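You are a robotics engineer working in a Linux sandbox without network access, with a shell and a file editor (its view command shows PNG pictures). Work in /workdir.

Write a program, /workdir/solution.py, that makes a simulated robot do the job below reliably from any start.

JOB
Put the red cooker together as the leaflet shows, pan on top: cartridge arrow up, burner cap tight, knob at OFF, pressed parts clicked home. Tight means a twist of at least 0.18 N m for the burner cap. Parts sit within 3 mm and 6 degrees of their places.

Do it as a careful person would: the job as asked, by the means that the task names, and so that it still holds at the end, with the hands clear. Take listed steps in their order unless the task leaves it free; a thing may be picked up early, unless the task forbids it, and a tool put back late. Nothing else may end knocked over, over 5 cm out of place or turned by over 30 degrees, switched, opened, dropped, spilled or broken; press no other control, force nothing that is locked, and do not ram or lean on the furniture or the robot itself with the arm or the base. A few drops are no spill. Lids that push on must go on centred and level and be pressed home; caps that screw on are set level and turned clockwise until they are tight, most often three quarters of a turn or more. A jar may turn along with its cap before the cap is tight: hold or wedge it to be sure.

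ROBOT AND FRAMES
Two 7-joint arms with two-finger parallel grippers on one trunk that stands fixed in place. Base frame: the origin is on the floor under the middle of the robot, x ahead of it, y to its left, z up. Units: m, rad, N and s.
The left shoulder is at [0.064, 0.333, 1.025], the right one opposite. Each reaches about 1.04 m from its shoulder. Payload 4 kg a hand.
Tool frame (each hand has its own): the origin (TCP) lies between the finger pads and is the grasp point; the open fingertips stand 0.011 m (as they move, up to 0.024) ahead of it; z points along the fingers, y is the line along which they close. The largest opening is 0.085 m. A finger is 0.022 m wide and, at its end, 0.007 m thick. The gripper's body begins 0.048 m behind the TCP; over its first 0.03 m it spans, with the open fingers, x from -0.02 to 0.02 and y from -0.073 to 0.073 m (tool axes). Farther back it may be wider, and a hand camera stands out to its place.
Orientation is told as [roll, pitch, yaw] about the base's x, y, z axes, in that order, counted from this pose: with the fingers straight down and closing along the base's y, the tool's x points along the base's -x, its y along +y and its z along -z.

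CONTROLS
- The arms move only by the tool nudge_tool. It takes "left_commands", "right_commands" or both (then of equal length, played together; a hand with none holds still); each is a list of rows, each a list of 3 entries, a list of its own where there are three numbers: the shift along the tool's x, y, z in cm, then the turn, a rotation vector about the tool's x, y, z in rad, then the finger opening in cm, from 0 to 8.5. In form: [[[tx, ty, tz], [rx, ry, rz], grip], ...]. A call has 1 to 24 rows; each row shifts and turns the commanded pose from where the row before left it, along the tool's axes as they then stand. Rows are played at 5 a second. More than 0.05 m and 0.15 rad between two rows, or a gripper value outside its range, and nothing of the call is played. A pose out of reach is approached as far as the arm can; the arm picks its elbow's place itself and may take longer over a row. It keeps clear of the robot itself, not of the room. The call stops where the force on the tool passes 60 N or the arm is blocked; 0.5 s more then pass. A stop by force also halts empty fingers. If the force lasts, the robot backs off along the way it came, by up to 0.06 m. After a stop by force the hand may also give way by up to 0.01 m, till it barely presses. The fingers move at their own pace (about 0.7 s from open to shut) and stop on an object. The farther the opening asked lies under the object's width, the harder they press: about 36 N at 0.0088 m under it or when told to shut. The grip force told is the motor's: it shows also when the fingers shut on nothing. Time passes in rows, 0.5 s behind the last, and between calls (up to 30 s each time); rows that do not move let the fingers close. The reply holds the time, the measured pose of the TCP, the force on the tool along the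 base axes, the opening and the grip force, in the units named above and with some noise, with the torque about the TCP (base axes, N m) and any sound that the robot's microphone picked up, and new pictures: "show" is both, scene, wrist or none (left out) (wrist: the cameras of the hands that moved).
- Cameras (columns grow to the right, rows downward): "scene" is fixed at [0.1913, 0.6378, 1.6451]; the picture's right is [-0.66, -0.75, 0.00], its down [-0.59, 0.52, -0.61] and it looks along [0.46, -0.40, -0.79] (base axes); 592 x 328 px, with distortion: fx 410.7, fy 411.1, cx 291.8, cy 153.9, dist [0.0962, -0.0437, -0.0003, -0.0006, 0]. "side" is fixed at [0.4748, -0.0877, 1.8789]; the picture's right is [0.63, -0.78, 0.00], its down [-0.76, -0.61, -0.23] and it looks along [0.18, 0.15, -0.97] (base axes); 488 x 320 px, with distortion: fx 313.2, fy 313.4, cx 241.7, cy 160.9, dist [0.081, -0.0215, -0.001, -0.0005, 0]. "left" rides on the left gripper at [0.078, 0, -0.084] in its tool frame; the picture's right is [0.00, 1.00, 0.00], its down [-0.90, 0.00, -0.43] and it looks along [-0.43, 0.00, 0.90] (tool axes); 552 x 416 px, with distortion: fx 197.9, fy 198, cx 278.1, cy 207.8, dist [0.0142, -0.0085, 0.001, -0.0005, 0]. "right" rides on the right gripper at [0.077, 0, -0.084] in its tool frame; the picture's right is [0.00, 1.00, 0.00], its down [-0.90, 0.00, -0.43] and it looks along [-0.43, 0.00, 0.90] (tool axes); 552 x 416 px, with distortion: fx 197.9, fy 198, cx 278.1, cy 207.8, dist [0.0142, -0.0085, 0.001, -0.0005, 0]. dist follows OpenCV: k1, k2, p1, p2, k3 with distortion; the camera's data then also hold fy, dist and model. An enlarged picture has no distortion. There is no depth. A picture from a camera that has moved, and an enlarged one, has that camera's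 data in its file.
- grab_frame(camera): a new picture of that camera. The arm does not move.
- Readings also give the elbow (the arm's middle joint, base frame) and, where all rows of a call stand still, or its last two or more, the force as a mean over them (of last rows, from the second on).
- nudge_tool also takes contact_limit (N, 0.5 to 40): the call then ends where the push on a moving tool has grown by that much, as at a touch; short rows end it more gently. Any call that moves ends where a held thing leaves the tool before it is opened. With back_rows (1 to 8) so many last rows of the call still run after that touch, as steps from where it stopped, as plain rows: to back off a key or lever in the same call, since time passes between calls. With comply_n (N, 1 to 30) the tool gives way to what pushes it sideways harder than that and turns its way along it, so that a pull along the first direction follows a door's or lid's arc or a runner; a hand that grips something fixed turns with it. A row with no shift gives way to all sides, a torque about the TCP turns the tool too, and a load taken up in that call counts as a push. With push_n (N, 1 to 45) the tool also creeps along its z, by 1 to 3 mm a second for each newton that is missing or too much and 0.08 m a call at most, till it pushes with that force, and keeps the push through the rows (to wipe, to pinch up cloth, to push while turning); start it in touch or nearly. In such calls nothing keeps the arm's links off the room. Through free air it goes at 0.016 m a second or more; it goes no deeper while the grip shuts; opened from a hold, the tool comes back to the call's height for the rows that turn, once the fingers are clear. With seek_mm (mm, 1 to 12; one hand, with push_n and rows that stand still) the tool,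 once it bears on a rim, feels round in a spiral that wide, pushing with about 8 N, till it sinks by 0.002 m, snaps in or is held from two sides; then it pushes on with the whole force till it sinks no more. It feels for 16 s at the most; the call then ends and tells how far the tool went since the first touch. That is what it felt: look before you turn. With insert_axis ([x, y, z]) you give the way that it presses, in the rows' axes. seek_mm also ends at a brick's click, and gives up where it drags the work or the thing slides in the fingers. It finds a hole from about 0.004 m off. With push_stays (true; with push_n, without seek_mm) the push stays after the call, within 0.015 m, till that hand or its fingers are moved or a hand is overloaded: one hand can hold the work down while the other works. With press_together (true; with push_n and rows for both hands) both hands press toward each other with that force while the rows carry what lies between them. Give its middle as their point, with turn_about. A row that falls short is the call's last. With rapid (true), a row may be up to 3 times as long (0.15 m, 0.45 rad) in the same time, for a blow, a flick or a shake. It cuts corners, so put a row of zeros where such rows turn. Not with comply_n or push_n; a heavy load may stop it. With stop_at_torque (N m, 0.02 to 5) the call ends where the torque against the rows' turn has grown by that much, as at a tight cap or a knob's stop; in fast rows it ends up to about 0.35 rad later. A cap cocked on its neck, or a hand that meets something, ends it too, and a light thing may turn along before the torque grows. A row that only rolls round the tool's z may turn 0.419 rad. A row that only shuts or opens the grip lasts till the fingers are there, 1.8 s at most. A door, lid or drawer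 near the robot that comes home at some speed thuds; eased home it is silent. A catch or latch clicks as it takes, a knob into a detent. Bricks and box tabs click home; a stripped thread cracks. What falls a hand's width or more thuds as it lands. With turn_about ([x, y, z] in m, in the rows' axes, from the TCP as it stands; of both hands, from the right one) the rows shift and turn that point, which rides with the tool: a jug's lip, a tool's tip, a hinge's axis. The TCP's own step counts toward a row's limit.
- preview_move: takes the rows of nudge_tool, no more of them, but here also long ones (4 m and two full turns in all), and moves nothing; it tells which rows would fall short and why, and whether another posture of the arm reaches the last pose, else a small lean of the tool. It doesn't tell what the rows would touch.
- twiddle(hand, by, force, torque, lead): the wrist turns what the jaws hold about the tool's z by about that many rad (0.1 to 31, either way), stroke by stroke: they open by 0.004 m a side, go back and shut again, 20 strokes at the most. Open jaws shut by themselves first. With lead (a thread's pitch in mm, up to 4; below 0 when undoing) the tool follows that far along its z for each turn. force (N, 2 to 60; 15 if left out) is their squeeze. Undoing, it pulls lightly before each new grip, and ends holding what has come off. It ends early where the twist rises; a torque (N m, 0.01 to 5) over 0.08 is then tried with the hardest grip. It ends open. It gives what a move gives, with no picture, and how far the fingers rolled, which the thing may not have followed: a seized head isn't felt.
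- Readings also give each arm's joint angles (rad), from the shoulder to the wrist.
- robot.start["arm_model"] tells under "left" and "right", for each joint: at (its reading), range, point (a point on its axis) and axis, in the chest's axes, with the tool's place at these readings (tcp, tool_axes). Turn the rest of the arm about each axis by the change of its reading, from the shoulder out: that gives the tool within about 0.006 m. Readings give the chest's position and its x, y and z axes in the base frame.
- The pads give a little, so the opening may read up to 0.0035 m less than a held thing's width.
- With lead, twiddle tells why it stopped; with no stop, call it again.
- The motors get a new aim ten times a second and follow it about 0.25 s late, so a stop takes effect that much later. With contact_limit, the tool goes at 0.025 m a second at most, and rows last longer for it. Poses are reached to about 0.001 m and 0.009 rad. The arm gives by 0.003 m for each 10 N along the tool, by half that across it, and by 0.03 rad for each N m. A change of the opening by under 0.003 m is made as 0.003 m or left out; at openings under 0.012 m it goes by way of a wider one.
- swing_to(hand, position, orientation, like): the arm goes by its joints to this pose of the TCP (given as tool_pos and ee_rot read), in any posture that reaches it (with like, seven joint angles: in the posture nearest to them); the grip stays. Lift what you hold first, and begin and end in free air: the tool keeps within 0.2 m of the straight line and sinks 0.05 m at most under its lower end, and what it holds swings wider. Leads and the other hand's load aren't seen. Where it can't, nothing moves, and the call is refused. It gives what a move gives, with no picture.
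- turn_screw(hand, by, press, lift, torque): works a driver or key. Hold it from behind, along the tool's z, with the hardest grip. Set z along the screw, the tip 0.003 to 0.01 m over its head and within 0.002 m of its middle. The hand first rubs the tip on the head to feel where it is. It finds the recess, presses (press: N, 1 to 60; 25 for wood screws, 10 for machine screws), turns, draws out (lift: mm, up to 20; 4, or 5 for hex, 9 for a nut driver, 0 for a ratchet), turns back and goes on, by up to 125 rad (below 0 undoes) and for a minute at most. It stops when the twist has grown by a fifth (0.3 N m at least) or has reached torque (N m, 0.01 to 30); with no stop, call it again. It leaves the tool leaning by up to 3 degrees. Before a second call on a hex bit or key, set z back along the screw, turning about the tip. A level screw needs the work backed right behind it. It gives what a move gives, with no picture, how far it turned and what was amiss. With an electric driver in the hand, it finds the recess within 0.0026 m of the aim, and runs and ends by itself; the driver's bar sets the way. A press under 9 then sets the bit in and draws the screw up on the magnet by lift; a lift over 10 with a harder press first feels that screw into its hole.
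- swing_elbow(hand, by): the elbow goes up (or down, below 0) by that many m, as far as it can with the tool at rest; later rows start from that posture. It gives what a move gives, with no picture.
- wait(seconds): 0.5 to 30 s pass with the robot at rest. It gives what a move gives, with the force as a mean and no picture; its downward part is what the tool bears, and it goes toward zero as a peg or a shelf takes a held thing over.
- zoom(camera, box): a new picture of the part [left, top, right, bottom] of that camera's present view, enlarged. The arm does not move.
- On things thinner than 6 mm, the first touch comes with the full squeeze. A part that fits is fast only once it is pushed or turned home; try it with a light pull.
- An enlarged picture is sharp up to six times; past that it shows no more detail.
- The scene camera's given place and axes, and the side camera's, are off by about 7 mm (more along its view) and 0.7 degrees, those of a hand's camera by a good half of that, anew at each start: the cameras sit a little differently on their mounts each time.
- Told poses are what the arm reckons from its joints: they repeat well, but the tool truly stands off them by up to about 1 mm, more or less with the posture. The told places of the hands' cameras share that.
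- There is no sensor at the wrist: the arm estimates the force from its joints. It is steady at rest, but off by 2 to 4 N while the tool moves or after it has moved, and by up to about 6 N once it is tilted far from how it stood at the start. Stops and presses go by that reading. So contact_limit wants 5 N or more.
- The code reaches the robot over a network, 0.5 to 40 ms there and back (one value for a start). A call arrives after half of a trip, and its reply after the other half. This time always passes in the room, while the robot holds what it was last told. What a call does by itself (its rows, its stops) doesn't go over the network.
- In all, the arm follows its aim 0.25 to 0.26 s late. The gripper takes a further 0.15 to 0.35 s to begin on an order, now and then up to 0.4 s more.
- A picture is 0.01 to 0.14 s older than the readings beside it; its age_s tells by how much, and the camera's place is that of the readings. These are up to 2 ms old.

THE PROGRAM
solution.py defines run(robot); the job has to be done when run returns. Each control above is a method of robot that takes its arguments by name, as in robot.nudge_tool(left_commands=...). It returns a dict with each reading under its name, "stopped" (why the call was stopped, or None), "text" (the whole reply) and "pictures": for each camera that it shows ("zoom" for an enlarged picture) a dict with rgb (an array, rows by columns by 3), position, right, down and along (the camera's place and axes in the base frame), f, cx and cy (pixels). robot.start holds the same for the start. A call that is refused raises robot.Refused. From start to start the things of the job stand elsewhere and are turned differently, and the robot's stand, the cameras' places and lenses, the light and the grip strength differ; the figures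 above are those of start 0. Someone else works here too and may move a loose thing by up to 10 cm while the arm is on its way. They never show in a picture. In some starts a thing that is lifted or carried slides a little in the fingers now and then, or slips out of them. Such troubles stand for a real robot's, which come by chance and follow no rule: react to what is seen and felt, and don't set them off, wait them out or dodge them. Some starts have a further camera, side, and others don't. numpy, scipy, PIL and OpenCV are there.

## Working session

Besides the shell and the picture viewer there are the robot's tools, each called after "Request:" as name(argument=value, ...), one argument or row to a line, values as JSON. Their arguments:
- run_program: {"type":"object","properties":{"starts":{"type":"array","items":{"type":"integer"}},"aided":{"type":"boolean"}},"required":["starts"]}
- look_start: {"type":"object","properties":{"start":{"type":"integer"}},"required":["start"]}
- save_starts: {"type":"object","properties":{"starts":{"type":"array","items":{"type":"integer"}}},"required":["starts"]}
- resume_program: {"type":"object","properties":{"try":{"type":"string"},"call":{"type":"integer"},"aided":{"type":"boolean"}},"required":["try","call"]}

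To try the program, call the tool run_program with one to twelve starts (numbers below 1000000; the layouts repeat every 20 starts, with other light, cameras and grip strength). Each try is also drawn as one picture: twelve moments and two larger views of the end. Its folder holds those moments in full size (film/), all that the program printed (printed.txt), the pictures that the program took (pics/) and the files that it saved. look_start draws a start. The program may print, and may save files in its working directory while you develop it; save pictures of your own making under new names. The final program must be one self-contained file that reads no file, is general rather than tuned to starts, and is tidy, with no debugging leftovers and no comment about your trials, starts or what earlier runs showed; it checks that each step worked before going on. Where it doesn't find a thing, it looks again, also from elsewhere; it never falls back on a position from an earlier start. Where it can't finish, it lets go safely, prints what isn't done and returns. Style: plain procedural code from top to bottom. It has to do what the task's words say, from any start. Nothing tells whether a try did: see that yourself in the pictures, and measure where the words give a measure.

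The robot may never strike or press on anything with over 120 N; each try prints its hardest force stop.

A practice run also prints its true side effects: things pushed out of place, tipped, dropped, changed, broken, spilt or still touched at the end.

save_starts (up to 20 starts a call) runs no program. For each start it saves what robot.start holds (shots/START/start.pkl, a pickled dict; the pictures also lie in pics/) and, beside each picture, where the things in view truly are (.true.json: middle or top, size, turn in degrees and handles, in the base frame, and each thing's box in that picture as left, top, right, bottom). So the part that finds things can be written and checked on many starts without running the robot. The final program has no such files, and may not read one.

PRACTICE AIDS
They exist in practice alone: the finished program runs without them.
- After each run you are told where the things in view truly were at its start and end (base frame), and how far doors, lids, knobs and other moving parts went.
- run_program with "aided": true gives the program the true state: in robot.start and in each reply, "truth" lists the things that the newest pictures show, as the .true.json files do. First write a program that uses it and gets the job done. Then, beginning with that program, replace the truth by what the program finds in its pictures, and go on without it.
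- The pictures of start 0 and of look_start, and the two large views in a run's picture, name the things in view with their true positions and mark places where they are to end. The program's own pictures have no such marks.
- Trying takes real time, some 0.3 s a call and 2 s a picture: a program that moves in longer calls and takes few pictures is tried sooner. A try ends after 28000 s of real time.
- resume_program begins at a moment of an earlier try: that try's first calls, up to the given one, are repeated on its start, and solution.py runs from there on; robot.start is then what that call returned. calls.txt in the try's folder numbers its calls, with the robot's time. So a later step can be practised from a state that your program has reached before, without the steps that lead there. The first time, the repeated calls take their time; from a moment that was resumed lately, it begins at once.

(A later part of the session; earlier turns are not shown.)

```bash
cd /workdir && cat src/a_geom.py src/b_arm.py src/c_cam.py src/d_shape.py
```

```text
"""Put the small gas cooker together as its leaflet shows."""
import functools
import itertools

import cv2
import numpy as np
from scipy.spatial import ConvexHull, cKDTree
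from scipy.spatial.transform import Rotation

MM = 0.001
DEG = np.pi / 180
EX, EY, EZ = np.eye(3)
STILL = np.eye(4)
HANDS = ("left", "right")
FINGERS_DOWN = np.diag([-1.0, 1.0, -1.0])


# ---------------------------------------------------------------- poses

def unit(v):
    v = np.asarray(v, float)
    return v / (np.linalg.norm(v, axis=-1, keepdims=True) + 1e-12)


def wrap(angle):
    return (angle + np.pi) % (2 * np.pi) - np.pi


def turn(vector):
    return Rotation.from_rotvec(np.asarray(vector, float)).as_matrix()


def turn_vector(matrix):
    return Rotation.from_matrix(matrix[:3, :3]).as_rotvec()


def frame(position=(0, 0, 0), axes=None):
    pose = np.eye(4)
    pose[:3, 3] = position
    if axes is not None:
        pose[:3, :3] = axes
    return pose


def spin(angle):
    return frame(axes=turn(EZ * angle))


def inverse(pose):
    return frame(-pose[:3, :3].T @ pose[:3, 3], pose[:3, :3].T)


def carry(pose, points):
    return np.asarray(points) @ pose[:3, :3].T + pose[:3, 3]


def shifted(pose, shift):
    return frame(pose[:3, 3] + shift, pose[:3, :3])


def swing(a, b):
    """The shortest rotation that takes direction a to direction b."""
    axis = np.cross(a, b)
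    if np.linalg.norm(axis) < 1e-9:
        return np.eye(3) if np.dot(a, b) > 0 else turn(np.pi * unit(np.cross(a, [0.6, 0.8, 0.1])))
    return turn(unit(axis) * np.arctan2(np.linalg.norm(axis), np.dot(a, b)))


def angle_between(a, b):
    return np.arctan2(np.linalg.norm(np.cross(a, b)), np.dot(a, b))


def heading(angle):
    return np.array([np.cos(angle), np.sin(angle), 0.0])


def bearing(v):
    return np.arctan2(v[1], v[0])


# ---------------------------------------------------------------- arms

S = {}
UPPER_ARM, FOREARM, WRIST_TO_TCP = 0.4208, 0.3143, 0.3095


def call(name, **arguments):
    reply = getattr(S["robot"], name)(**arguments)
    S["read"].update({key: value for key, value in reply.items() if key != "pictures"})
    S["clicks"] += "click" in reply["text"] or "snap" in reply["text"]
    return reply


def tool_pose(hand):
    read = S["read"]
    axes = Rotation.from_euler("xyz", read[hand + "_ee_rot"]).as_matrix() @ FINGERS_DOWN
    return frame(read[hand + "_tool_pos"], axes)


def opening(hand):
    return S["read"][hand + "_width"]


def force(hand):
    return np.array(S["read"][hand + "_contact_force"])


def shoulder(hand):
    return np.array(S["robot"].start["arm_model"][hand]["point"][1]) + S["read"]["chest position"]


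def reach_margin(hand, poses):
    """Above zero where the arm, elbow up, can hold a tool pose; 1 is ample."""
    along = poses[..., :3, 2]
    line = poses[..., :3, 3] - WRIST_TO_TCP * along - shoulder(hand)
    stretch, way = np.linalg.norm(line, axis=-1), unit(line)
    cosine = (UPPER_ARM ** 2 + stretch ** 2 - FOREARM ** 2) / (2 * UPPER_ARM * stretch)
    lift = np.arccos(np.clip(cosine, -1, 1))[..., None]
    elbow = UPPER_ARM * (np.cos(lift) * way + np.sin(lift) * unit(EZ - way[..., 2:] * way))
    x, y, z = np.moveaxis(np.einsum("...i,...ij->...j", unit(line - elbow), poses[..., :3, :3]), -1, 0)
    bend, roll = np.arctan2(np.hypot(x, y), z), np.arctan2(y, x)
    return np.min([(0.734 - stretch) / 0.04, (stretch - 0.3) / 0.05, (1.98 - bend) / 0.25,
                   (bend - 0.4) / 0.3, (2.75 - abs(roll)) / 0.5], axis=0).clip(max=1)


def joints_for(hand, pose):
    """Joint angles for a tool pose, with the elbow up."""
    model = S["robot"].start["arm_model"][hand]
    target = shifted(pose, -np.array(S["read"]["chest position"]))
    axes = np.array(model["axis"])
    angles = np.array([0, 0.5, 0, 1.3, 0, 1.3, 0.0])
    angles[0] = axes[0][2] * bearing(pose[:3, 3] - shoulder(hand))
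    for _ in range(60):
        chain, lines = np.eye(4), []
        for point, axis, change in zip(model["point"], axes, angles - model["at"]):
            lines.append((carry(chain, point), chain[:3, :3] @ axis))
            chain = chain @ frame(point, turn(axis * change)) @ frame(-np.array(point))
        tool = chain @ frame(model["tcp"], np.array(model["tool_axes"]).T)
        error = np.r_[target[:3, 3] - tool[:3, 3], 0.3 * turn_vector(target @ inverse(tool))]
        slope = np.array([np.r_[np.cross(a, tool[:3, 3] - p), 0.3 * a] for p, a in lines]).T
        slope[:, 2] = 0
        step = slope.T @ np.linalg.solve(slope @ slope.T + 1e-3 * np.eye(6), error)
        angles += np.clip(step, -0.3, 0.3)
    return wrap(angles)


def swing_arm(hand, pose):
    orientation = Rotation.from_matrix(pose[:3, :3] @ FINGERS_DOWN).as_euler("xyz")
    call("swing_to", hand=hand, position=pose[:3, 3].tolist(), orientation=orientation.tolist(),
         like=joints_for(hand, pose).tolist())


def lean_and_twist(hand, pose):
    """The tool's lean from straight down, and its twist counted round the wrist's free range."""
    lean = swing(-EZ, pose[:3, 2])
    middle = bearing(pose[:3, 3] - WRIST_TO_TCP * pose[:3, 2] - shoulder(hand))
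    return turn_vector(lean), middle + wrap(bearing(lean.T @ pose[:3, 0]) - middle)


def tool_axes(lean, twist):
    """Axes of a tool whose camera side points to `twist` before it is leant."""
    return turn(lean) @ turn(EZ * (twist + np.pi)) @ FINGERS_DOWN


def path_between(hand, a, b, step=0.04, twist_step=0.13):
    (lean_a, twist_a), (lean_b, twist_b) = lean_and_twist(hand, a), lean_and_twist(hand, b)
    count = int(np.ceil(max(np.linalg.norm(b[:3, 3] - a[:3, 3]) / step, 1e-6,
                            (np.linalg.norm(lean_b - lean_a) + abs(twist_b - twist_a)) / twist_step)))
    return [frame(a[:3, 3] + t * (b[:3, 3] - a[:3, 3]),
                  tool_axes(lean_a + t * (lean_b - lean_a), twist_a + t * (twist_b - twist_a)))
            for t in np.arange(1, count + 1) / count]


def within_reach(hand, pose):
    """The pose, leant about the TCP as far as it takes for the arm to stretch to it."""
    for _ in range(40):
        line = pose[:3, 3] - WRIST_TO_TCP * pose[:3, 2] - shoulder(hand)
        if np.linalg.norm(line) < 0.731:
            break
        pose = frame(pose[:3, 3], turn(unit(np.cross(pose[:3, 2], line)) * DEG) @ pose[:3, :3])
    return pose


def play(hand, steps, **options):
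    """Play steps, each a pose in the axes of the one before. True if the arm went through all of them."""
    rows = [[(100 * step[:3, 3]).tolist(), turn_vector(step).tolist(), 100 * S["grip"][hand]] for step in steps]
    for first in range(0, len(rows), 24):
        reply = call("nudge_tool", **{hand + "_commands": rows[first:first + 24]}, **options)
        if reply["stopped"] or "out of reach" in reply["text"]:
            return False
    return True


def follow(hand, poses, rest=1, **options):
    poses = [tool_pose(hand), *poses]
    return play(hand, [inverse(a) @ b for a, b in zip(poses, poses[1:])] + [STILL] * rest, **options)


def move(hand, goal, step=0.04, **options):
    return follow(hand, path_between(hand, tool_pose(hand), goal, step), **options)


def settle(hand, goal, step=0.01):
    """Move to a pose close by, and take up what the arm falls short of it."""
    for _ in range(3):
        if not move(hand, goal, step):
            return False
        miss = inverse(goal) @ tool_pose(hand)
        if np.linalg.norm(miss[:3, 3]) < 0.4 * MM and np.linalg.norm(turn_vector(miss)) < 0.5 * DEG:
            break
    return True


def set_grip(hand, width):
    S["grip"][hand] = float(np.clip(width, 0, 0.085))
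    play(hand, [STILL])


# ---------------------------------------------------------------- hand cameras

def told_camera(picture):
    axes = np.array([picture["right"], picture["down"], picture["along"]]).T
    return frame(picture["position"], Rotation.from_matrix(axes).as_matrix())


def begin(robot):
    S.clear()
    S.update(robot=robot, read=dict(robot.start), grip={}, told_mount={}, mount={}, lens={}, cast={},
             where={}, seated={}, cooker=MODELS["case"], fast={}, held={}, hand="right", clicks=0)
    for hand in HANDS:
        picture = robot.start["pictures"][hand]
        S["grip"][hand], S["cast"][hand] = 0.085, (0, 0)
        S["told_mount"][hand] = inverse(tool_pose(hand)) @ told_camera(picture)
        S["mount"][hand] = S["told_mount"][hand].copy()
        S["lens"][hand] = {key: picture[key] for key in ("f", "cx", "cy")}
        S["lens"][hand]["size"] = np.array(picture["rgb"].shape[1::-1])


def camera_pose(view):
    return view["tool"] @ S["mount"][view["hand"]]


def project(view, points):
    local = carry(inverse(camera_pose(view)), points)
    return view["f"] * local[..., :2] / np.maximum(local[..., 2:], 1e-3) + view["centre"]


def rays(view, pixels):
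    flat = (np.asarray(pixels, float) - view["centre"]) / view["f"]
    return unit(np.concatenate([flat, np.ones_like(flat[..., :1])], -1)) @ camera_pose(view)[:3, :3].T


def on_level(view, pixels, height):
    eye, way = camera_pose(view)[:3, 3], rays(view, pixels)
    return eye + way * (height - eye[2]) / np.minimum(way[..., 2:], -1e-3)


def look(hand, points):
    """An enlarged picture that just holds the points."""
    lens = S["lens"][hand]
    local = carry(inverse(tool_pose(hand) @ S["mount"][hand]), np.reshape(points, (-1, 3)))
    pixels = lens["f"] * local[:, :2] / np.maximum(local[:, 2:], 0.01) + [lens["cx"], lens["cy"]]
    low, high = np.clip(pixels.min(0), 0, lens["size"]), np.clip(pixels.max(0), 0, lens["size"])
    half = lens["size"] / 2 * np.clip(((high - low) / lens["size"]).max(), 1 / 6, 0.9)
    middle = np.clip((low + high) / 2, half, lens["size"] - half)
    box = [int(round(value)) for value in (*(middle - half), *(middle + half))]
    picture = S["robot"].zoom(camera=hand, box=box)["pictures"]["zoom"]
    return {"hand": hand, "rgb": picture["rgb"], "f": picture["f"],
            "centre": np.array([picture["cx"], picture["cy"]]), "opening": opening(hand),
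            "tool": tool_pose(hand)}


def ball(centre, radius):
    return np.asarray(centre) + radius * np.vstack([np.eye(3), -np.eye(3)])


def looking_pose(hand, target, distance, slant, azimuth, twist):
    """Tool pose whose camera sees the target from `azimuth`, `slant` off the vertical."""
    mount = S["mount"][hand]
    sight = -(np.cos(slant) * EZ + np.sin(slant) * heading(azimuth))
    axes = tool_axes(np.zeros(3), twist)
    axes = swing(axes @ mount[:3, 2], sight) @ axes
    return frame(np.asarray(target) - distance * sight - axes @ mount[:3, 3], axes)


# ---------------------------------------------------------------- shapes (mm)
# A shape is a list of pieces: convex solids, edge lines, cones whose outline shows, and spots of known colour.

def solid(corners):
    return [("solid", np.array(corners, float), None)]


def line(*points):
    return [("line", np.array(points, float), None)]


def loop(*points):
    return line(*points, points[0])


def circle(radius, z, sides=48):
    angles = np.arange(sides) * 2 * np.pi / sides
    return np.c_[radius * np.cos(angles), radius * np.sin(angles), np.full(sides, z)]


def rings(*profile):
    return [piece for radius, z in profile for piece in loop(*circle(radius, z))]


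def outline(*profile):
    return [("cone", np.array([[0, 0, z0], [0, 0, z1]], float), (r0, r1))
            for (r0, z0), (r1, z1) in zip(profile, profile[1:])]


def painted(colour, lines):
    return [("paint", points, colour) for _, points, _ in lines]


def turned(*profile):
    return solid(np.vstack([circle(radius, z, 16) for radius, z in profile]))


def block(xs, ys, zs):
    return solid(list(itertools.product(xs, ys, zs)))


def oblong(xs, ys, z):
    return loop((xs[0], ys[0], z), (xs[1], ys[0], z), (xs[1], ys[1], z), (xs[0], ys[1], z))


def sheet_metal(points, half):
    return solid([(x, y, z) for x, z in points for y in (-half, half)])


def placed(shape, pose):
    return [(kind, carry(pose, points * MM) / MM, extra) for kind, points, extra in shape]


def at(shape, position=(0, 0, 0), rotation=(0, 0, 0)):
    return placed(shape, frame(np.array(position) * MM, turn(np.array(rotation) * DEG)))


def round_about(shape, count, first=0):
    return [piece for k in range(count) for piece in at(shape, rotation=(0, 0, first + 360 * k / count))]


def surface_points(corners, spacing):
    hull, found = ConvexHull(corners), [corners]
    for a, b, c in corners[hull.simplices]:
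        steps = int(max(np.linalg.norm(b - a), np.linalg.norm(c - a), np.linalg.norm(c - b)) / spacing) + 1
        u, v = np.mgrid[0:steps + 1, 0:steps + 1].reshape(2, -1, 1) / steps
        found.append((a + u * (b - a) + v * (c - a))[(u + v <= 1 + 1e-9)[:, 0]])
    found = np.vstack(found)
    return found[np.unique(np.round(found / spacing * 1.5), axis=0, return_index=True)[1]]


def model(shape, spacing):
    """Turn a shape into what fitting and clearance checks need, in metres."""
    solids = [data * MM for kind, data, _ in shape if kind == "solid"]
    planes = [np.unique(np.round(ConvexHull(corners).equations, 6), axis=0) for corners in solids]
    corners = np.vstack(solids)
    middle = (corners.min(0) + corners.max(0)) / 2
    made = {"planes": np.vstack(planes), "first": np.cumsum([0] + [len(p) for p in planes[:-1]]), "solids": solids,
            "corners": corners, "middle": middle, "radius": np.linalg.norm(corners - middle, axis=1).max(), "cones": [],
            "points": np.zeros((0, 3)), "tangents": np.zeros((0, 3)), "spots": np.zeros((0, 3)), "colours": np.zeros(0, int)}
    for kind, data, extra in shape:
        run = np.r_[0, np.cumsum(np.linalg.norm(np.diff(data, axis=0), axis=1))]
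        count = max(int(run[-1] / spacing / (2 if kind == "paint" else 1)), 12 if len(data) > 12 else 2)
        shares = (np.arange(count) + 0.5) / count
        points = np.array([np.interp(shares * run[-1], run, column) for column in data.T]).T * MM
        if kind == "cone":
            made["cones"].append((data * MM, np.array(extra) * MM, shares[:, None]))
        elif kind == "line":
            tangents = unit(np.diff(data, axis=0))[np.searchsorted(run, shares * run[-1]) - 1]
            made.update(points=np.r_[made["points"], points], tangents=np.r_[made["tangents"], tangents])
        elif kind == "paint":
            made.update(spots=np.r_[made["spots"], points], colours=np.r_[made["colours"], [extra] * count])
    return made


def cloud(shape):
    if "cloud" not in shape:
        remote = [np.linalg.norm(corners, axis=1).min() > shape.get("fine within", 1) for corners in shape["solids"]]
        shape["cloud"] = np.vstack([surface_points(corners, (12 if coarse else 4) * MM) for corners, coarse in zip(shape["solids"], remote)])
    return shape["cloud"]


def finger_tip(width):
    """How far the finger tips stand ahead of the TCP at an opening."""
    return np.sqrt(0.05715 ** 2 - (width / 2 - 0.0062) ** 2) - 0.0333


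@functools.lru_cache(maxsize=None)
def hand_model(millimetres, whole):
    """The fingers and palm at an opening; the whole hand has its wrist and camera too."""
    half, tip = millimetres / 2 + 0.2, finger_tip(millimetres * MM) / MM
    knuckle = (63 + half * 0.25, -62 - half * 0.65)
    finger = (solid([(x * side, y, tip - back) for x, back in ((8.5, 0), (11, 2.5), (11, 37.5))
                     for side in (-1, 1) for y in (half, half + 6.5)])
              + block((-7.5, 7.5), (half + 6.5, half + 13.5), (tip - 43, tip - 6))
              + solid([(x, y, z) for x in (-14, 14) for y, z in
                       ((half + 2, tip - 43), (half + 14, tip - 38), (half + 31, tip - 43), (half + 33, tip - 52), knuckle, (50, -85), (30, -75))])
              + solid([(x, y, z) for x in (-19, 19) for y, z in
                       ((half + 1, tip - 56), (half + 8, tip - 60), (20, -72), (6, -60))]))
    palm = block((-20, 20), (-38, 38), (-100, -60)) + block((-15, 15), (-22, 22), (-60, -48))
    body = (turned((39, -98), (39, -240), (50, -360)) + block((-56, -30), (-19, 19), (-121, -79))
            + block((35, 84), (-46, 46), (-163, -139))
            + solid([(x, y, z) for x, z in ((63, -93), (90, -80), (101, -103), (74, -116)) for y in (-22, 22)]))
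    marks = [piece for y in (1, -1) for piece in
             line(*[(11, y * (half + out), tip - back) for out, back in ((1.5, 4), (1.5, 37.45), (6.5, 37.45), (6.5, 4))])
             + line((8, y * half, tip), (-8, y * half, tip)) + line((-11, y * half, tip - 4), (-11, y * half, tip - 35))]
    return {**model(round_about(finger, 2) + palm + (body if whole else marks), 1.5), "fine within": 0.06}
```

```bash
cd /workdir && cat src/e_parts.py src/f_fit.py
```

```text
# ---------------------------------------------------------------- the cooker's parts (mm)
# A part's z runs along its axis, from its foot. The case and the board have x to their back and y to their left.

WOOD, GREEN, RED, ORANGE, GOLD, BLUE, DARK, LIGHT = range(8)
BURNER, SOCKET, LOCK_PEG, KNOB_PEG, BAY_AXIS = (0, 55), (-36.5, 55), (-79.6, -65.7), (-77.1, -117.2), -95
DECK, WELL_FLOOR, BOARD_THICKNESS = 60.8, 39.4, 12
RACK = [(-5 + 45 * k, 206) for k in range(4)]

PEG = turned((3.9, DECK), (3.9, 71), (2.5, 74.6)) + outline((3.9, DECK), (3.9, 71)) + rings((2.5, 74.6))
CASE = (block((-102, 102), (-42, 150), (7, WELL_FLOOR)) + block((-60, 60), (-100, 100), (0, 7))
        + block((-102, -86), (-42, 150), (7, DECK)) + block((86, 102), (-42, 150), (7, DECK))
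        + block((-86, 86), (141, 150), (7, DECK)) + block((-86, 86), (-42, -31), (7, DECK))
        + block((-102, -56.5), (-150, -42), (7, DECK)) + block((92.5, 102), (-150, -42), (7, DECK))
        + block((-56.5, 92.5), (-150, -148), (7, 46)) + block((-56.5, 92.5), (-148, -142), (7, 38))
        + block((-56.5, 92.5), (-48, -42), (7, 38)) + block((-56.5, 92.5), (-150, -42), (7, 11))
        + loop(*[(x, y, DECK) for x, y in ((92.5, -150), (101.7, -150), (101.7, 150), (-101.7, 150),
                                           (-101.7, -150), (-56.5, -150), (-56.5, -42), (92.5, -42))])
        + oblong((-86, 86), (-31, 141), DECK) + oblong((-86, 86), (-31, 141), WELL_FLOOR)
        + oblong((-101.7, 101.7), (-150, 150), 7)
        + [piece for x in (-101.7, 101.7) for y in (-150, 150) for piece in line((x, y, 7), (x, y, DECK))]
        + at(turned((22, WELL_FLOOR), (22, 45)) + turned((9, 45), (9, 67), (7, 71)) + turned((4, 71), (4, 81), (3, 83))
             + outline((9, 45), (9, 67)) + outline((4, 71), (4, 81))
             + rings((22, WELL_FLOOR), (22, 45.3), (7, 71), (3, 83)), (*BURNER, 0))
        + at(turned((9.2, WELL_FLOOR), (9.2, 48.5)) + outline((9.2, WELL_FLOOR), (9.2, 48))
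             + rings((8.7, 49), (7.5, 49)), (*SOCKET, 0))
        + at(PEG, (*LOCK_PEG, 0)) + at(PEG, (*KNOB_PEG, 0))
        + painted(RED, line((97, -145, DECK), (97, 146, DECK), (-97, 146, DECK), (-97, -145, DECK))
                  + line((-65, -145, DECK), (-65, -37, DECK), (90, -37, DECK)))
        + painted(LIGHT, oblong((-65, 65), (-10, 120), WELL_FLOOR)))

BOARD = (block((-165, 165), (-460, 460), (-BOARD_THICKNESS, 0)) + oblong((-165, 165), (-460, 460), 0)
         + painted(WOOD, oblong((-155, 155), (-450, 450), 0)) + painted(GREEN, oblong((-180, 180), (-475, 475), -BOARD_THICKNESS)))
FIXTURES = ([piece for x, y in RACK for piece in block((x - 5.5, x + 5.5), (y - 31, y + 8), (0, 10))]
            + at(turned((10.5, 0), (10.5, 14)), (-61, 210, 0))
            + [piece for y in (-277, -217) for piece in block((-118, -52), (y - 5, y + 5), (0, 25))])
LEAFLET_SIDE = solid([(x, y, z) for x, z in ((228, 0), (228, 45), (300, 250), (310, 0)) for y in (-300, 300)])

PIN = (turned((4.8, 0), (6, 2), (6, 32), (4.1, 35)) + turned((1.2, 35), (1.2, 40))
       + outline((4.8, 0), (6, 2), (6, 32), (4.1, 35)) + outline((1.2, 35), (1.2, 40)) + rings((4.8, 0), (4.1, 35), (1.2, 40))
       + painted(LIGHT, rings((6, 6), (6, 17), (6, 28), (3, 35))))
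DRUM = (turned((26, 0), (26, 26)) + outline((26, 0), (26, 25)) + rings((26, 0), (25.6, 26), (9.7, 26), (9.7, 0))
        + painted(LIGHT, rings((18, 26), (18, 0))))
CAP = (turned((26.7, 0), (27.8, 1), (27.8, 14.5), (3, 16.5)) + outline((27.7, 1), (27.7, 14)) + rings((27.7, 1), (27.3, 14.8))
       + painted(GOLD, rings((21, 15.5), (10, 16.5), (18, 0))))
LEVER = (turned((9, 0), (9, 24)) + outline((9, 0.5), (9, 23.5)) + rings((8.6, 0), (4.6, 0), (8.6, 24), (9, 14.8))
         + painted(BLUE, rings((9, 4), (9, 20), (5, 24), (7, 0))))
KNOB = (turned((16, 0), (16, 14)) + outline((16, 0), (16, 13.5)) + rings((16, 0), (15.7, 13.7), (4.6, 0))
        + block((-14.9, 14.9), (-4.8, 4.8), (14, 27.3)) + oblong((-14.7, 14.7), (-4.6, 4.6), 27.2)
        + [piece for x in (-14.7, 14.7) for y in (-4.7, 4.7) for piece in line((x, y, 15), (x, y, 26))]
        + oblong((2, 16), (-1.8, 1.8), 28) + line((16.2, -1.8, 28), (16.2, -1.8, 6)) + line((16.2, 1.8, 28), (16.2, 1.8, 6))
        + painted(DARK, rings((16, 7), (11, 0)) + line((-13, 0, 27.4), (0, 0, 27.4)) + line((-15, 0, 16), (-15, 0, 25)))
        + painted(LIGHT, line((3, 0, 28), (15, 0, 28)) + line((16.2, 0, 26), (16.2, 0, 8))))

FLANGE = [(93, -86, 15), (93, 86, 15), (91, 91, 15), (86, 93, 15)]
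SLOT = (block((60, 97), (-5.5, 5.5), (0, 12)) + oblong((63, 94), (-2.5, 2.5), 12) + oblong((60, 97), (-5.5, 5.5), 12))
PLATE = (round_about(block((80, 93), (-90, 90), (13, 15)) + block((79, 83), (-80, 80), (0, 14)) + line(*FLANGE), 4)
         + round_about(solid([(r * np.cos(a), r * np.sin(a), z) for r in (48, 80) for a in (-0.2, 0.2) for z in (0, 2.5)]), 16)
         + round_about(block((36, 83), (36, 83), (0, 2.5)) + block((70, 83), (-40, 40), (0, 2.5)), 4)
         + round_about(SLOT, 4, 45) + rings((47.2, 2.5)) + painted(DARK, oblong((-87, 87), (-87, 87), 15) + rings((56, 2.5))))

PRONG_SIDE = [(-4, 0), (-4, 15), (-10, 15), (-10, 0), (-16, 0), (-16, 26), (-33, 39), (-33, 45), (24, 45), (27, 50), (33, 50),
              (30, 15), (26, 15), (26, 0)]
PRONG = (sheet_metal([(-16, 15), (30, 15), (32.5, 45), (-16, 45)], 2) + sheet_metal([(-16, 26), (-16, 45), (-33, 45), (-33, 39)], 2)
         + sheet_metal([(24, 45), (27, 50), (33, 50), (32.5, 45)], 2)
         + block((-16, -10), (-2, 2), (0, 15)) + block((-4, 26), (-2, 2), (0, 15))
         + [piece for y in (-2, 2) for piece in loop(*[(x, y, z) for x, z in PRONG_SIDE])]
         + [piece for x, z in PRONG_SIDE for piece in line((x, -1.5, z), (x, 1.5, z)) * 2]
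         + painted(LIGHT, line((-32, 0, 45), (22, 0, 45))))

ARROW = [(0, -3.3, 5), (0, -3.3, 77.5), (-1.3, -9.5, 77.5), (0, 0, 98.3), (-1.3, 9.5, 77.5), (0, 3.3, 77.5), (0, 3.3, 5)]
CARTRIDGE = (turned((32.5, 0), (32.5, 104), (14, 121)) + turned((14, 121), (16.3, 126)) + turned((2, 126), (2, 135))
             + outline((32.5, 0), (32.5, 103.7)) + outline((2, 127), (2, 135))
             + rings((32.5, 0), (32.5, 4.3), (32.5, 98.4), (16.3, 125.4))
             + painted(ORANGE, rings((32.5, 9), (32.5, 94)))
             + at(line(*ARROW) + painted(LIGHT, line((0, 0, 6), (0, 0, 92))), (32.5, 0, 0)))

HOOD = (block((-72.3, 72.3), (-50.8, 50.8), (24, 47)) + block((70, 72.3), (-50.8, 50.8), (0, 47))
        + block((-70.1, 72.3), (-50.8, -48), (0, 47)) + block((-70.1, 72.3), (48, 50.8), (0, 47))
        + block((-21.5, 21.5), (-7.7, 7.7), (47, 62.5)) + oblong((-21.5, 21.5), (-7.7, 7.7), 62)
        + oblong((-21.5, 21.5), (-7.7, 7.7), 47) + oblong((-72.3, 72.3), (-50.8, 50.8), 47)
        + line((-70.1, -50.8, 0), (72.3, -50.8, 0), (72.3, 50.8, 0), (-70.1, 50.8, 0)) + line((-72.3, -50.8, 24), (-72.3, 50.8, 24))
        + [piece for y in (-50.8, 50.8) for piece in line((72.3, y, 0), (72.3, y, 47))
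           + line((-72.3, y, 47), (-72.3, y, 24), (-70.1, y, 24), (-70.1, y, 0))]
        + painted(RED, oblong((-62, 62), (-41, 41), 47) + line((72.3, -40, 8), (72.3, 40, 8)))
        + painted(DARK, line((-18, 0, 62.5), (18, 0, 62.5))))

HANDLE_ROOT, HANDLE_RISE = (57.4, 0, 57.4), 15.8
PAN = (turned((55, 0), (56, 3))
       + round_about(solid([(r * np.cos(a), r * np.sin(a), z) for r, z in ((54, 0), (57, 0), (57.5, 65.5), (60.2, 65.5))
                            for a in (-np.pi / 24, np.pi / 24)]), 24)
       + rings((60.2, 65.5), (57.1, 65.5), (56.9, 1)) + outline((56.9, 1), (60.2, 65.5))
       + at(turned((8.4, 0), (10.5, 45), (10.5, 112)) + outline((8.4, 0), (10.5, 45), (10.5, 112)) + rings((10.5, 112))
            + painted(DARK, rings((9.5, 25), (10.5, 50), (10.5, 75), (10.5, 100))), HANDLE_ROOT, (0, 90 - HANDLE_RISE, 0)))

# Each shape, and how far apart (mm) its edges are sampled.
SHAPES = {"case": (CASE, 5), "board": (BOARD, 12), "fixtures": (FIXTURES + LEAFLET_SIDE, 5), "pin": (PIN, 1.5), "drum": (DRUM, 3),
          "cap": (CAP, 3), "plate": (PLATE, 4), "prong": (PRONG, 2), "cartridge": (CARTRIDGE, 4), "hood": (HOOD, 4),
          "lever": (LEVER, 1.5), "knob": (KNOB, 2), "pan": (PAN, 5)}
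MODELS = {kind: model(*shape) for kind, shape in SHAPES.items()}
MODELS["fixtures"]["fine within"] = 0.33


# ---------------------------------------------------------------- fitting shapes to pictures

def hand_in(view):
    return hand_model(round(view["opening"] / MM), False), view["tool"]


def hidden(points, eye, shape, pose):
    """Which points the shape hides from the eye."""
    back = inverse(pose)
    eye, points = carry(back, eye), carry(back, points)
    way = unit(eye - points)
    along = np.maximum(((shape["middle"] - points) * way).sum(1, keepdims=True), 0)
    near = np.linalg.norm(points + along * way - shape["middle"], axis=1) < shape["radius"]
    covered = np.zeros(len(points), bool)
    if near.any():
        normals, offsets = shape["planes"][:, :3], shape["planes"][:, 3] + 0.25 * MM
        start = points[near] @ normals.T + offsets
        rate = eye @ normals.T + offsets - start
        share = -start / np.where(abs(rate) < 1e-9, 1e-9, rate)
        enter = np.maximum.reduceat(np.where(rate <= -1e-9, share, 0.004), shape["first"], axis=1)
        leave = np.minimum.reduceat(np.where(rate > -1e-9, share, 1), shape["first"], axis=1)
        covered[near] = (enter < leave).any(1)
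    return covered


def edge_points(shape, pose, eye):
    """Points and tangents of the shape's lines and of its cones' outlines as seen from the eye."""
    points, tangents = [shape["points"]], [shape["tangents"]]
    local, last_end, last_angle = carry(inverse(pose), eye), None, None
    for ends, radii, shares in shape["cones"]:
        length = np.linalg.norm(ends[1] - ends[0])
        axis = (ends[1] - ends[0]) / length
        height = (local - ends[0]) @ axis
        across = local - ends[0] - height * axis
        cosine = (radii[0] + (radii[1] - radii[0]) * height / length) / (np.linalg.norm(across) + 1e-9)
        angle, x, y = np.arccos(np.clip(cosine, -1, 1)), unit(across), np.cross(axis, unit(across))
        for side in (-1, 1):
            if abs(cosine) < 0.95:
                a, b = ends + radii[:, None] * (cosine * x + side * np.sin(angle) * y)
                points.append(a + shares * (b - a))
                tangents.append(np.tile(unit(b - a), (len(shares), 1)))
            if last_end == (*ends[0], radii[0]):
                arc = side * np.arange(min(angle, last_angle) + 0.1, max(angle, last_angle), 0.25)[:, None]
                points.append(ends[0] + radii[0] * (np.cos(arc) * x + np.sin(arc) * y))
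                tangents.append(np.cos(arc) * y - np.sin(arc) * x)
        last_end, last_angle = (*ends[1], radii[1]), angle
    return carry(pose, np.vstack(points)), np.vstack(tangents) @ pose[:3, :3].T


def in_sight(view, shape, points, others):
    """Which of a shape's points lie in the picture, hidden neither by the other things nor by the hand."""
    pixels, camera = project(view, points), camera_pose(view)
    keep = ((pixels > 4) & (pixels < np.array(view["rgb"].shape[1::-1]) - 5)).all(1)
    keep &= (points - camera[:3, 3]) @ camera[:3, 2] > 0.02
    for other in [*others] + [hand_in(view)] * (shape is not hand_in(view)[0]):
        keep[keep] = ~hidden(points[keep], camera[:3, 3], *other)
    return keep


def facing_edges(view, shape, pose):
    """The edge points that face the camera, and their normals in the picture."""
    eye = camera_pose(view)[:3, 3]
    points, tangents = edge_points(shape, pose, eye)
    keep = ~hidden(points, eye, shape, pose) & (np.linalg.norm(np.cross(tangents, unit(points - eye)), axis=1) > 0.2)
    along = unit(project(view, points[keep] + 1e-4 * tangents[keep]) - project(view, points[keep]))
    return points[keep], along[:, ::-1] * [1, -1]


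def facing_spots(view, shape, pose):
    spots = carry(pose, shape["spots"])
    keep = ~hidden(spots, camera_pose(view)[:3, 3], shape, pose)
    return spots[keep], shape["colours"][keep]


def sample(image, pixels):
    flat = np.asarray(pixels, np.float32).reshape(len(pixels), -1, 2)
    values = cv2.remap(image, flat, None, cv2.INTER_LINEAR, borderMode=cv2.BORDER_REPLICATE)
    return values.reshape(*np.shape(pixels)[:-1], -1)


def shades(view):
    if "shades" not in view:
        view["shades"] = np.log(cv2.GaussianBlur(view["rgb"].astype(np.float32), (0, 0), 0.8) + 25)
    return view["shades"]


def tints(rgb):
    red, green, blue = np.moveaxis(np.log(cv2.blur(rgb.astype(np.float32), (3, 3)) + 12), 2, 0)
    return red - green, blue - green


def ramp(values, none, full):
    return np.clip((values - none) / (full - none), 0, 1)


def as_bytes(maps):
    return (255 * np.array(maps)).astype(np.uint8)


def colours(view):
    """How well each pixel goes with each of the named colours."""
    if "colours" not in view:
        red, blue = (tint - cast for tint, cast in zip(tints(view["rgb"]), S["cast"][view["hand"]]))
        level, strength = view["rgb"].mean(2), np.hypot(red, blue)
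        green = ramp(red, -0.04, -0.11) * ramp(blue, 0.08, 0)
        view["colours"] = as_bytes([
            ramp(blue, -0.16, -0.24) * ramp(blue, -0.62, -0.5) * ramp(red, 0.03, 0.1) * ramp(red, 0.48, 0.38), green,
            ramp(red + blue, 0.15, 0.35) * ramp(red, 0.15, 0.3), ramp(red, 0.33, 0.43) * ramp(blue, -0.35, -0.5),
            ramp(red + blue, -0.22, -0.38) * ramp(blue, -0.35, -0.5) * ramp(red, 0.56, 0.48), ramp(blue - red, 0.25, 0.45),
            ramp(level, 105, 70) * ramp(strength, 0.4, 0.25) * (1 - green * ramp(level, 40, 60)),
            ramp(level, 70, 105) * ramp(strength, 0.27, 0.17) * (1 - green)])
    return view["colours"]


def look_up(maps, layers, pixels):
    """Values (0 to 1) of stacked byte maps at the nearest pixels, and zero outside the picture."""
    columns, rows = np.moveaxis(np.rint(pixels).astype(np.int32), -1, 0)
    inside = (columns >= 0) & (columns < maps.shape[2]) & (rows >= 0) & (rows < maps.shape[1])
    return maps.ravel().take((layers * maps.shape[1] + rows) * maps.shape[2] + columns, mode="clip") * inside / np.float32(255)


def edges_across(view, pixels, normals, reach):
    """Offsets and strengths (0 to 1) of the best few picture edges along each normal."""
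    steps = np.arange(-reach - 2, reach + 3)
    along = normals[:, None, None, ::-1] * [1, -1] * np.array([-3, -1.5, 0, 1.5, 3])[:, None]
    grid = pixels[:, None, None] + normals[:, None, None] * steps[:, None, None] + along
    profile = sample(shades(view), grid).mean(2)
    slope = np.linalg.norm(profile[:, 2:] - profile[:, :-2], axis=2)
    before, middle, after = slope[:, :-2], slope[:, 1:-1], slope[:, 2:]
    peaks = np.where((middle >= before) & (middle > after), middle, 0)
    offsets = steps[2:-2] + 0.5 * (before - after) / np.minimum(before - 2 * middle + after, -1e-6) * (peaks > 0)
    best = np.argsort(-peaks, axis=1)[:, :6]
    peaks = np.take_along_axis(peaks, best, 1)
    return np.take_along_axis(offsets, best, 1), peaks ** 2 / (peaks ** 2 + 0.1 ** 2)


def measure_edges(view, shape, pose, others, reach):
    """Edge candidates in metres across each model edge, and the direction in which each is measured."""
    points, normals = facing_edges(view, shape, pose)
    keep = in_sight(view, shape, points, others)
    if keep.sum() < 6:
        return None
    points, normals, camera = points[keep], normals[keep], camera_pose(view)
    local = carry(inverse(camera), points)
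    scale = view["f"] / local[:, 2]
    offsets, strengths = edges_across(view, project(view, points), normals, int(np.clip(reach * scale.mean(), 4, 40)))
    ways = np.c_[normals, -(normals * local[:, :2]).sum(1) / local[:, 2]] @ camera[:3, :3].T
    return {"points": points, "ways": ways, "offsets": offsets / scale[:, None], "strengths": strengths,
            "pixel": 1 / scale, "unseen": (~keep).sum()}


def leverage(measure, middle, axes):
    """How the measured edges move as the thing shifts along the axes and turns about them."""
    return np.c_[measure["ways"] @ axes, np.cross(measure["points"] - middle, measure["ways"]) @ axes]


def nudged(pose, change, middle, axes):
    return frame(middle + axes @ change[:3], turn(axes @ change[3:])) @ frame(-middle) @ pose


def solve_edges(measures, slopes, leeway, prior, reach):
    """The change of the unknowns that brings most model edges onto picture edges."""
    offsets, strengths, pixel = (np.concatenate([m[key] for m in measures]) for key in ("offsets", "strengths", "pixel"))
    slopes, change, weight = np.vstack(slopes), np.zeros(len(prior)), np.diag(leeway ** -2.0)
    share = np.concatenate([np.full(len(m["pixel"]), min(1, 40 / len(m["pixel"]))) for m in measures])
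    for width in reach * np.array([0.5, 0.4, 0.3, 0.22, 0.16, 0.12, 0.09, 0.07]):
        blur = np.maximum(width, np.hypot(pixel, 0.15 * MM))
        miss = offsets - (slopes @ change)[:, None]
        belief = strengths * np.exp(-0.5 * (miss / blur[:, None]) ** 2)
        total = belief.sum(1)
        trust = share * total / (total + 0.15) / (pixel ** 2 + (0.2 * MM) ** 2)
        pull = (belief * miss).sum(1) / (total + 1e-12)
        change += np.linalg.solve((slopes.T * trust) @ slopes + weight, slopes.T @ (trust * pull) - weight @ (prior + change))
    return change


def likeness(shape, poses, views, others):
    """How well the views show the shape's edges and colours at the poses, from 0 to 1."""
    hits, count, paint = 0, 5, {}
    for view, pose in zip(views, poses):
        measure = measure_edges(view, shape, pose, others, 1.5 * MM)
        if measure:
            blur = np.hypot(1.2 * measure["pixel"], 0.35 * MM)[:, None]
            weights = 1 - 0.85 * (unit(measure["ways"]) @ view.get("fixed along", np.zeros(3))) ** 2
            hits += weights @ (measure["strengths"] * np.exp(-0.5 * (measure["offsets"] / blur) ** 2)).max(1)
            count += weights.sum() + 0.1 * measure["unseen"] * weights.mean()
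        spots, names = facing_spots(view, shape, pose)
        keep = in_sight(view, shape, spots, others)
        for name, value in zip(names[keep], look_up(colours(view), names[keep], project(view, spots[keep]))):
            paint.setdefault(name, []).append(value)
    shares = [(np.sum(values) + 0.7) / (len(values) + 1) for values in paint.values()]
    return float(hits / count * (0.5 + 0.5 * np.mean(shares or [0.7])))


def fit(shape, pose, views, slack, others=(), reaches=(6, 3, 1.5), axes=np.eye(3), anchor=None):
    """Refine a pose on the views' edges. `slack` gives its leeway from `anchor` along and about `axes` (mm, degrees).

    Earlier views may shift a little against the last, as the arm's readings do. Returns the pose and its likeness.
    """
    anchor = pose if anchor is None else anchor
    leeway = np.r_[np.multiply(slack, [MM] * 3 + [DEG] * 3), np.full(3 * len(views) - 3, 0.5 * MM), np.full(3, 1e-6)]
    drift = np.zeros((len(views), 3))
    for reach in reaches:
        middle, measures, slopes = carry(pose, shape["middle"]), [], []
        for k, view in enumerate(views):
            measure = measure_edges(view, shape, shifted(pose, drift[k]), others, reach * MM)
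            if measure:
                slope = np.zeros((len(measure["ways"]), len(leeway)))
                slope[:, :6] = leverage(measure, middle, axes)
                slope[:, 6 + 3 * k:9 + 3 * k] = measure["ways"]
                measures.append(measure)
                slopes.append(slope)
        if not measures:
            return pose, 0.0
        prior = np.r_[(middle - carry(anchor, shape["middle"])) @ axes, turn_vector(pose @ inverse(anchor)) @ axes, drift.ravel()]
        change = solve_edges(measures, slopes, leeway, prior, reach * MM)
        pose = nudged(pose, change[:6], middle, axes)
        drift += change[6:].reshape(-1, 3)
    return pose, likeness(shape, [shifted(pose, shift) for shift in drift], views, others)


def edge_maps(view, tolerance):
    """For eight directions, how strong an edge lies within `tolerance` pixels of each pixel."""
    reach = int(np.clip(round(tolerance), 1, 25))
    across, down = (cv2.Sobel(shades(view), cv2.CV_32F, dx, 1 - dx, scale=0.25) for dx in (1, 0))
    xx, xy, yy = (np.einsum("ijk,ijk->ij", a, b) for a, b in ((across, across), (across, down), (down, down)))
    angles = np.arange(8, dtype=np.float32)[:, None, None] * np.float32(np.pi / 8)
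    power = np.maximum(np.cos(angles) ** 2 * xx + np.sin(2 * angles) * xy + np.sin(angles) ** 2 * yy, 0)
    strength = as_bytes(power / (power + 0.17 ** 2) * np.square(np.square(power / (power.max(0) + 1e-9))))
    disc = cv2.getStructuringElement(cv2.MORPH_ELLIPSE, (2 * reach + 1,) * 2)
    return np.array([cv2.blur(cv2.dilate(layer, disc), (reach | 1,) * 2) for layer in strength])


def scan(view, shape, poses, shifts, tolerance):
    """A rough likeness for each of the poses moved by each of the shifts."""
    back, mean = inverse(camera_pose(view)), shifts.mean(0)
    moved = ((shifts - mean) @ back[:3, :3].T).astype(np.float32)[:, None]
    distance = carry(back @ shifted(poses[0], mean), shape["middle"])[2]
    edges, scores = edge_maps(view, tolerance * view["f"] / max(distance, 0.05)), []

    def values(maps, layers, points, most):
        thin = slice(None, None, len(points) // most + 1)
        local = carry(back, points[thin]).astype(np.float32) + moved
        pixels = np.float32(view["f"]) * local[..., :2] / np.maximum(local[..., 2:], 0.01) + np.float32(view["centre"])
        return look_up(maps, layers[thin], pixels).sum(1) / max(local.shape[1], 1)

    for pose in poses:
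        points, normals = facing_edges(view, shape, shifted(pose, mean))
        spots, names = facing_spots(view, shape, shifted(pose, mean))
        paint = [values(colours(view), names[names == name], spots[names == name], 24) for name in set(names)]
        directions = np.rint(np.arctan2(normals[:, 1], normals[:, 0]) * 8 / np.pi).astype(int) % 8
        scores.append(values(edges, directions, points, 70) * (0.3 + 0.7 * np.mean(paint or [0.7], axis=0)))
    return np.array(scores)


def grid(*steps):
    return np.array(list(itertools.product(*steps)), float)
```

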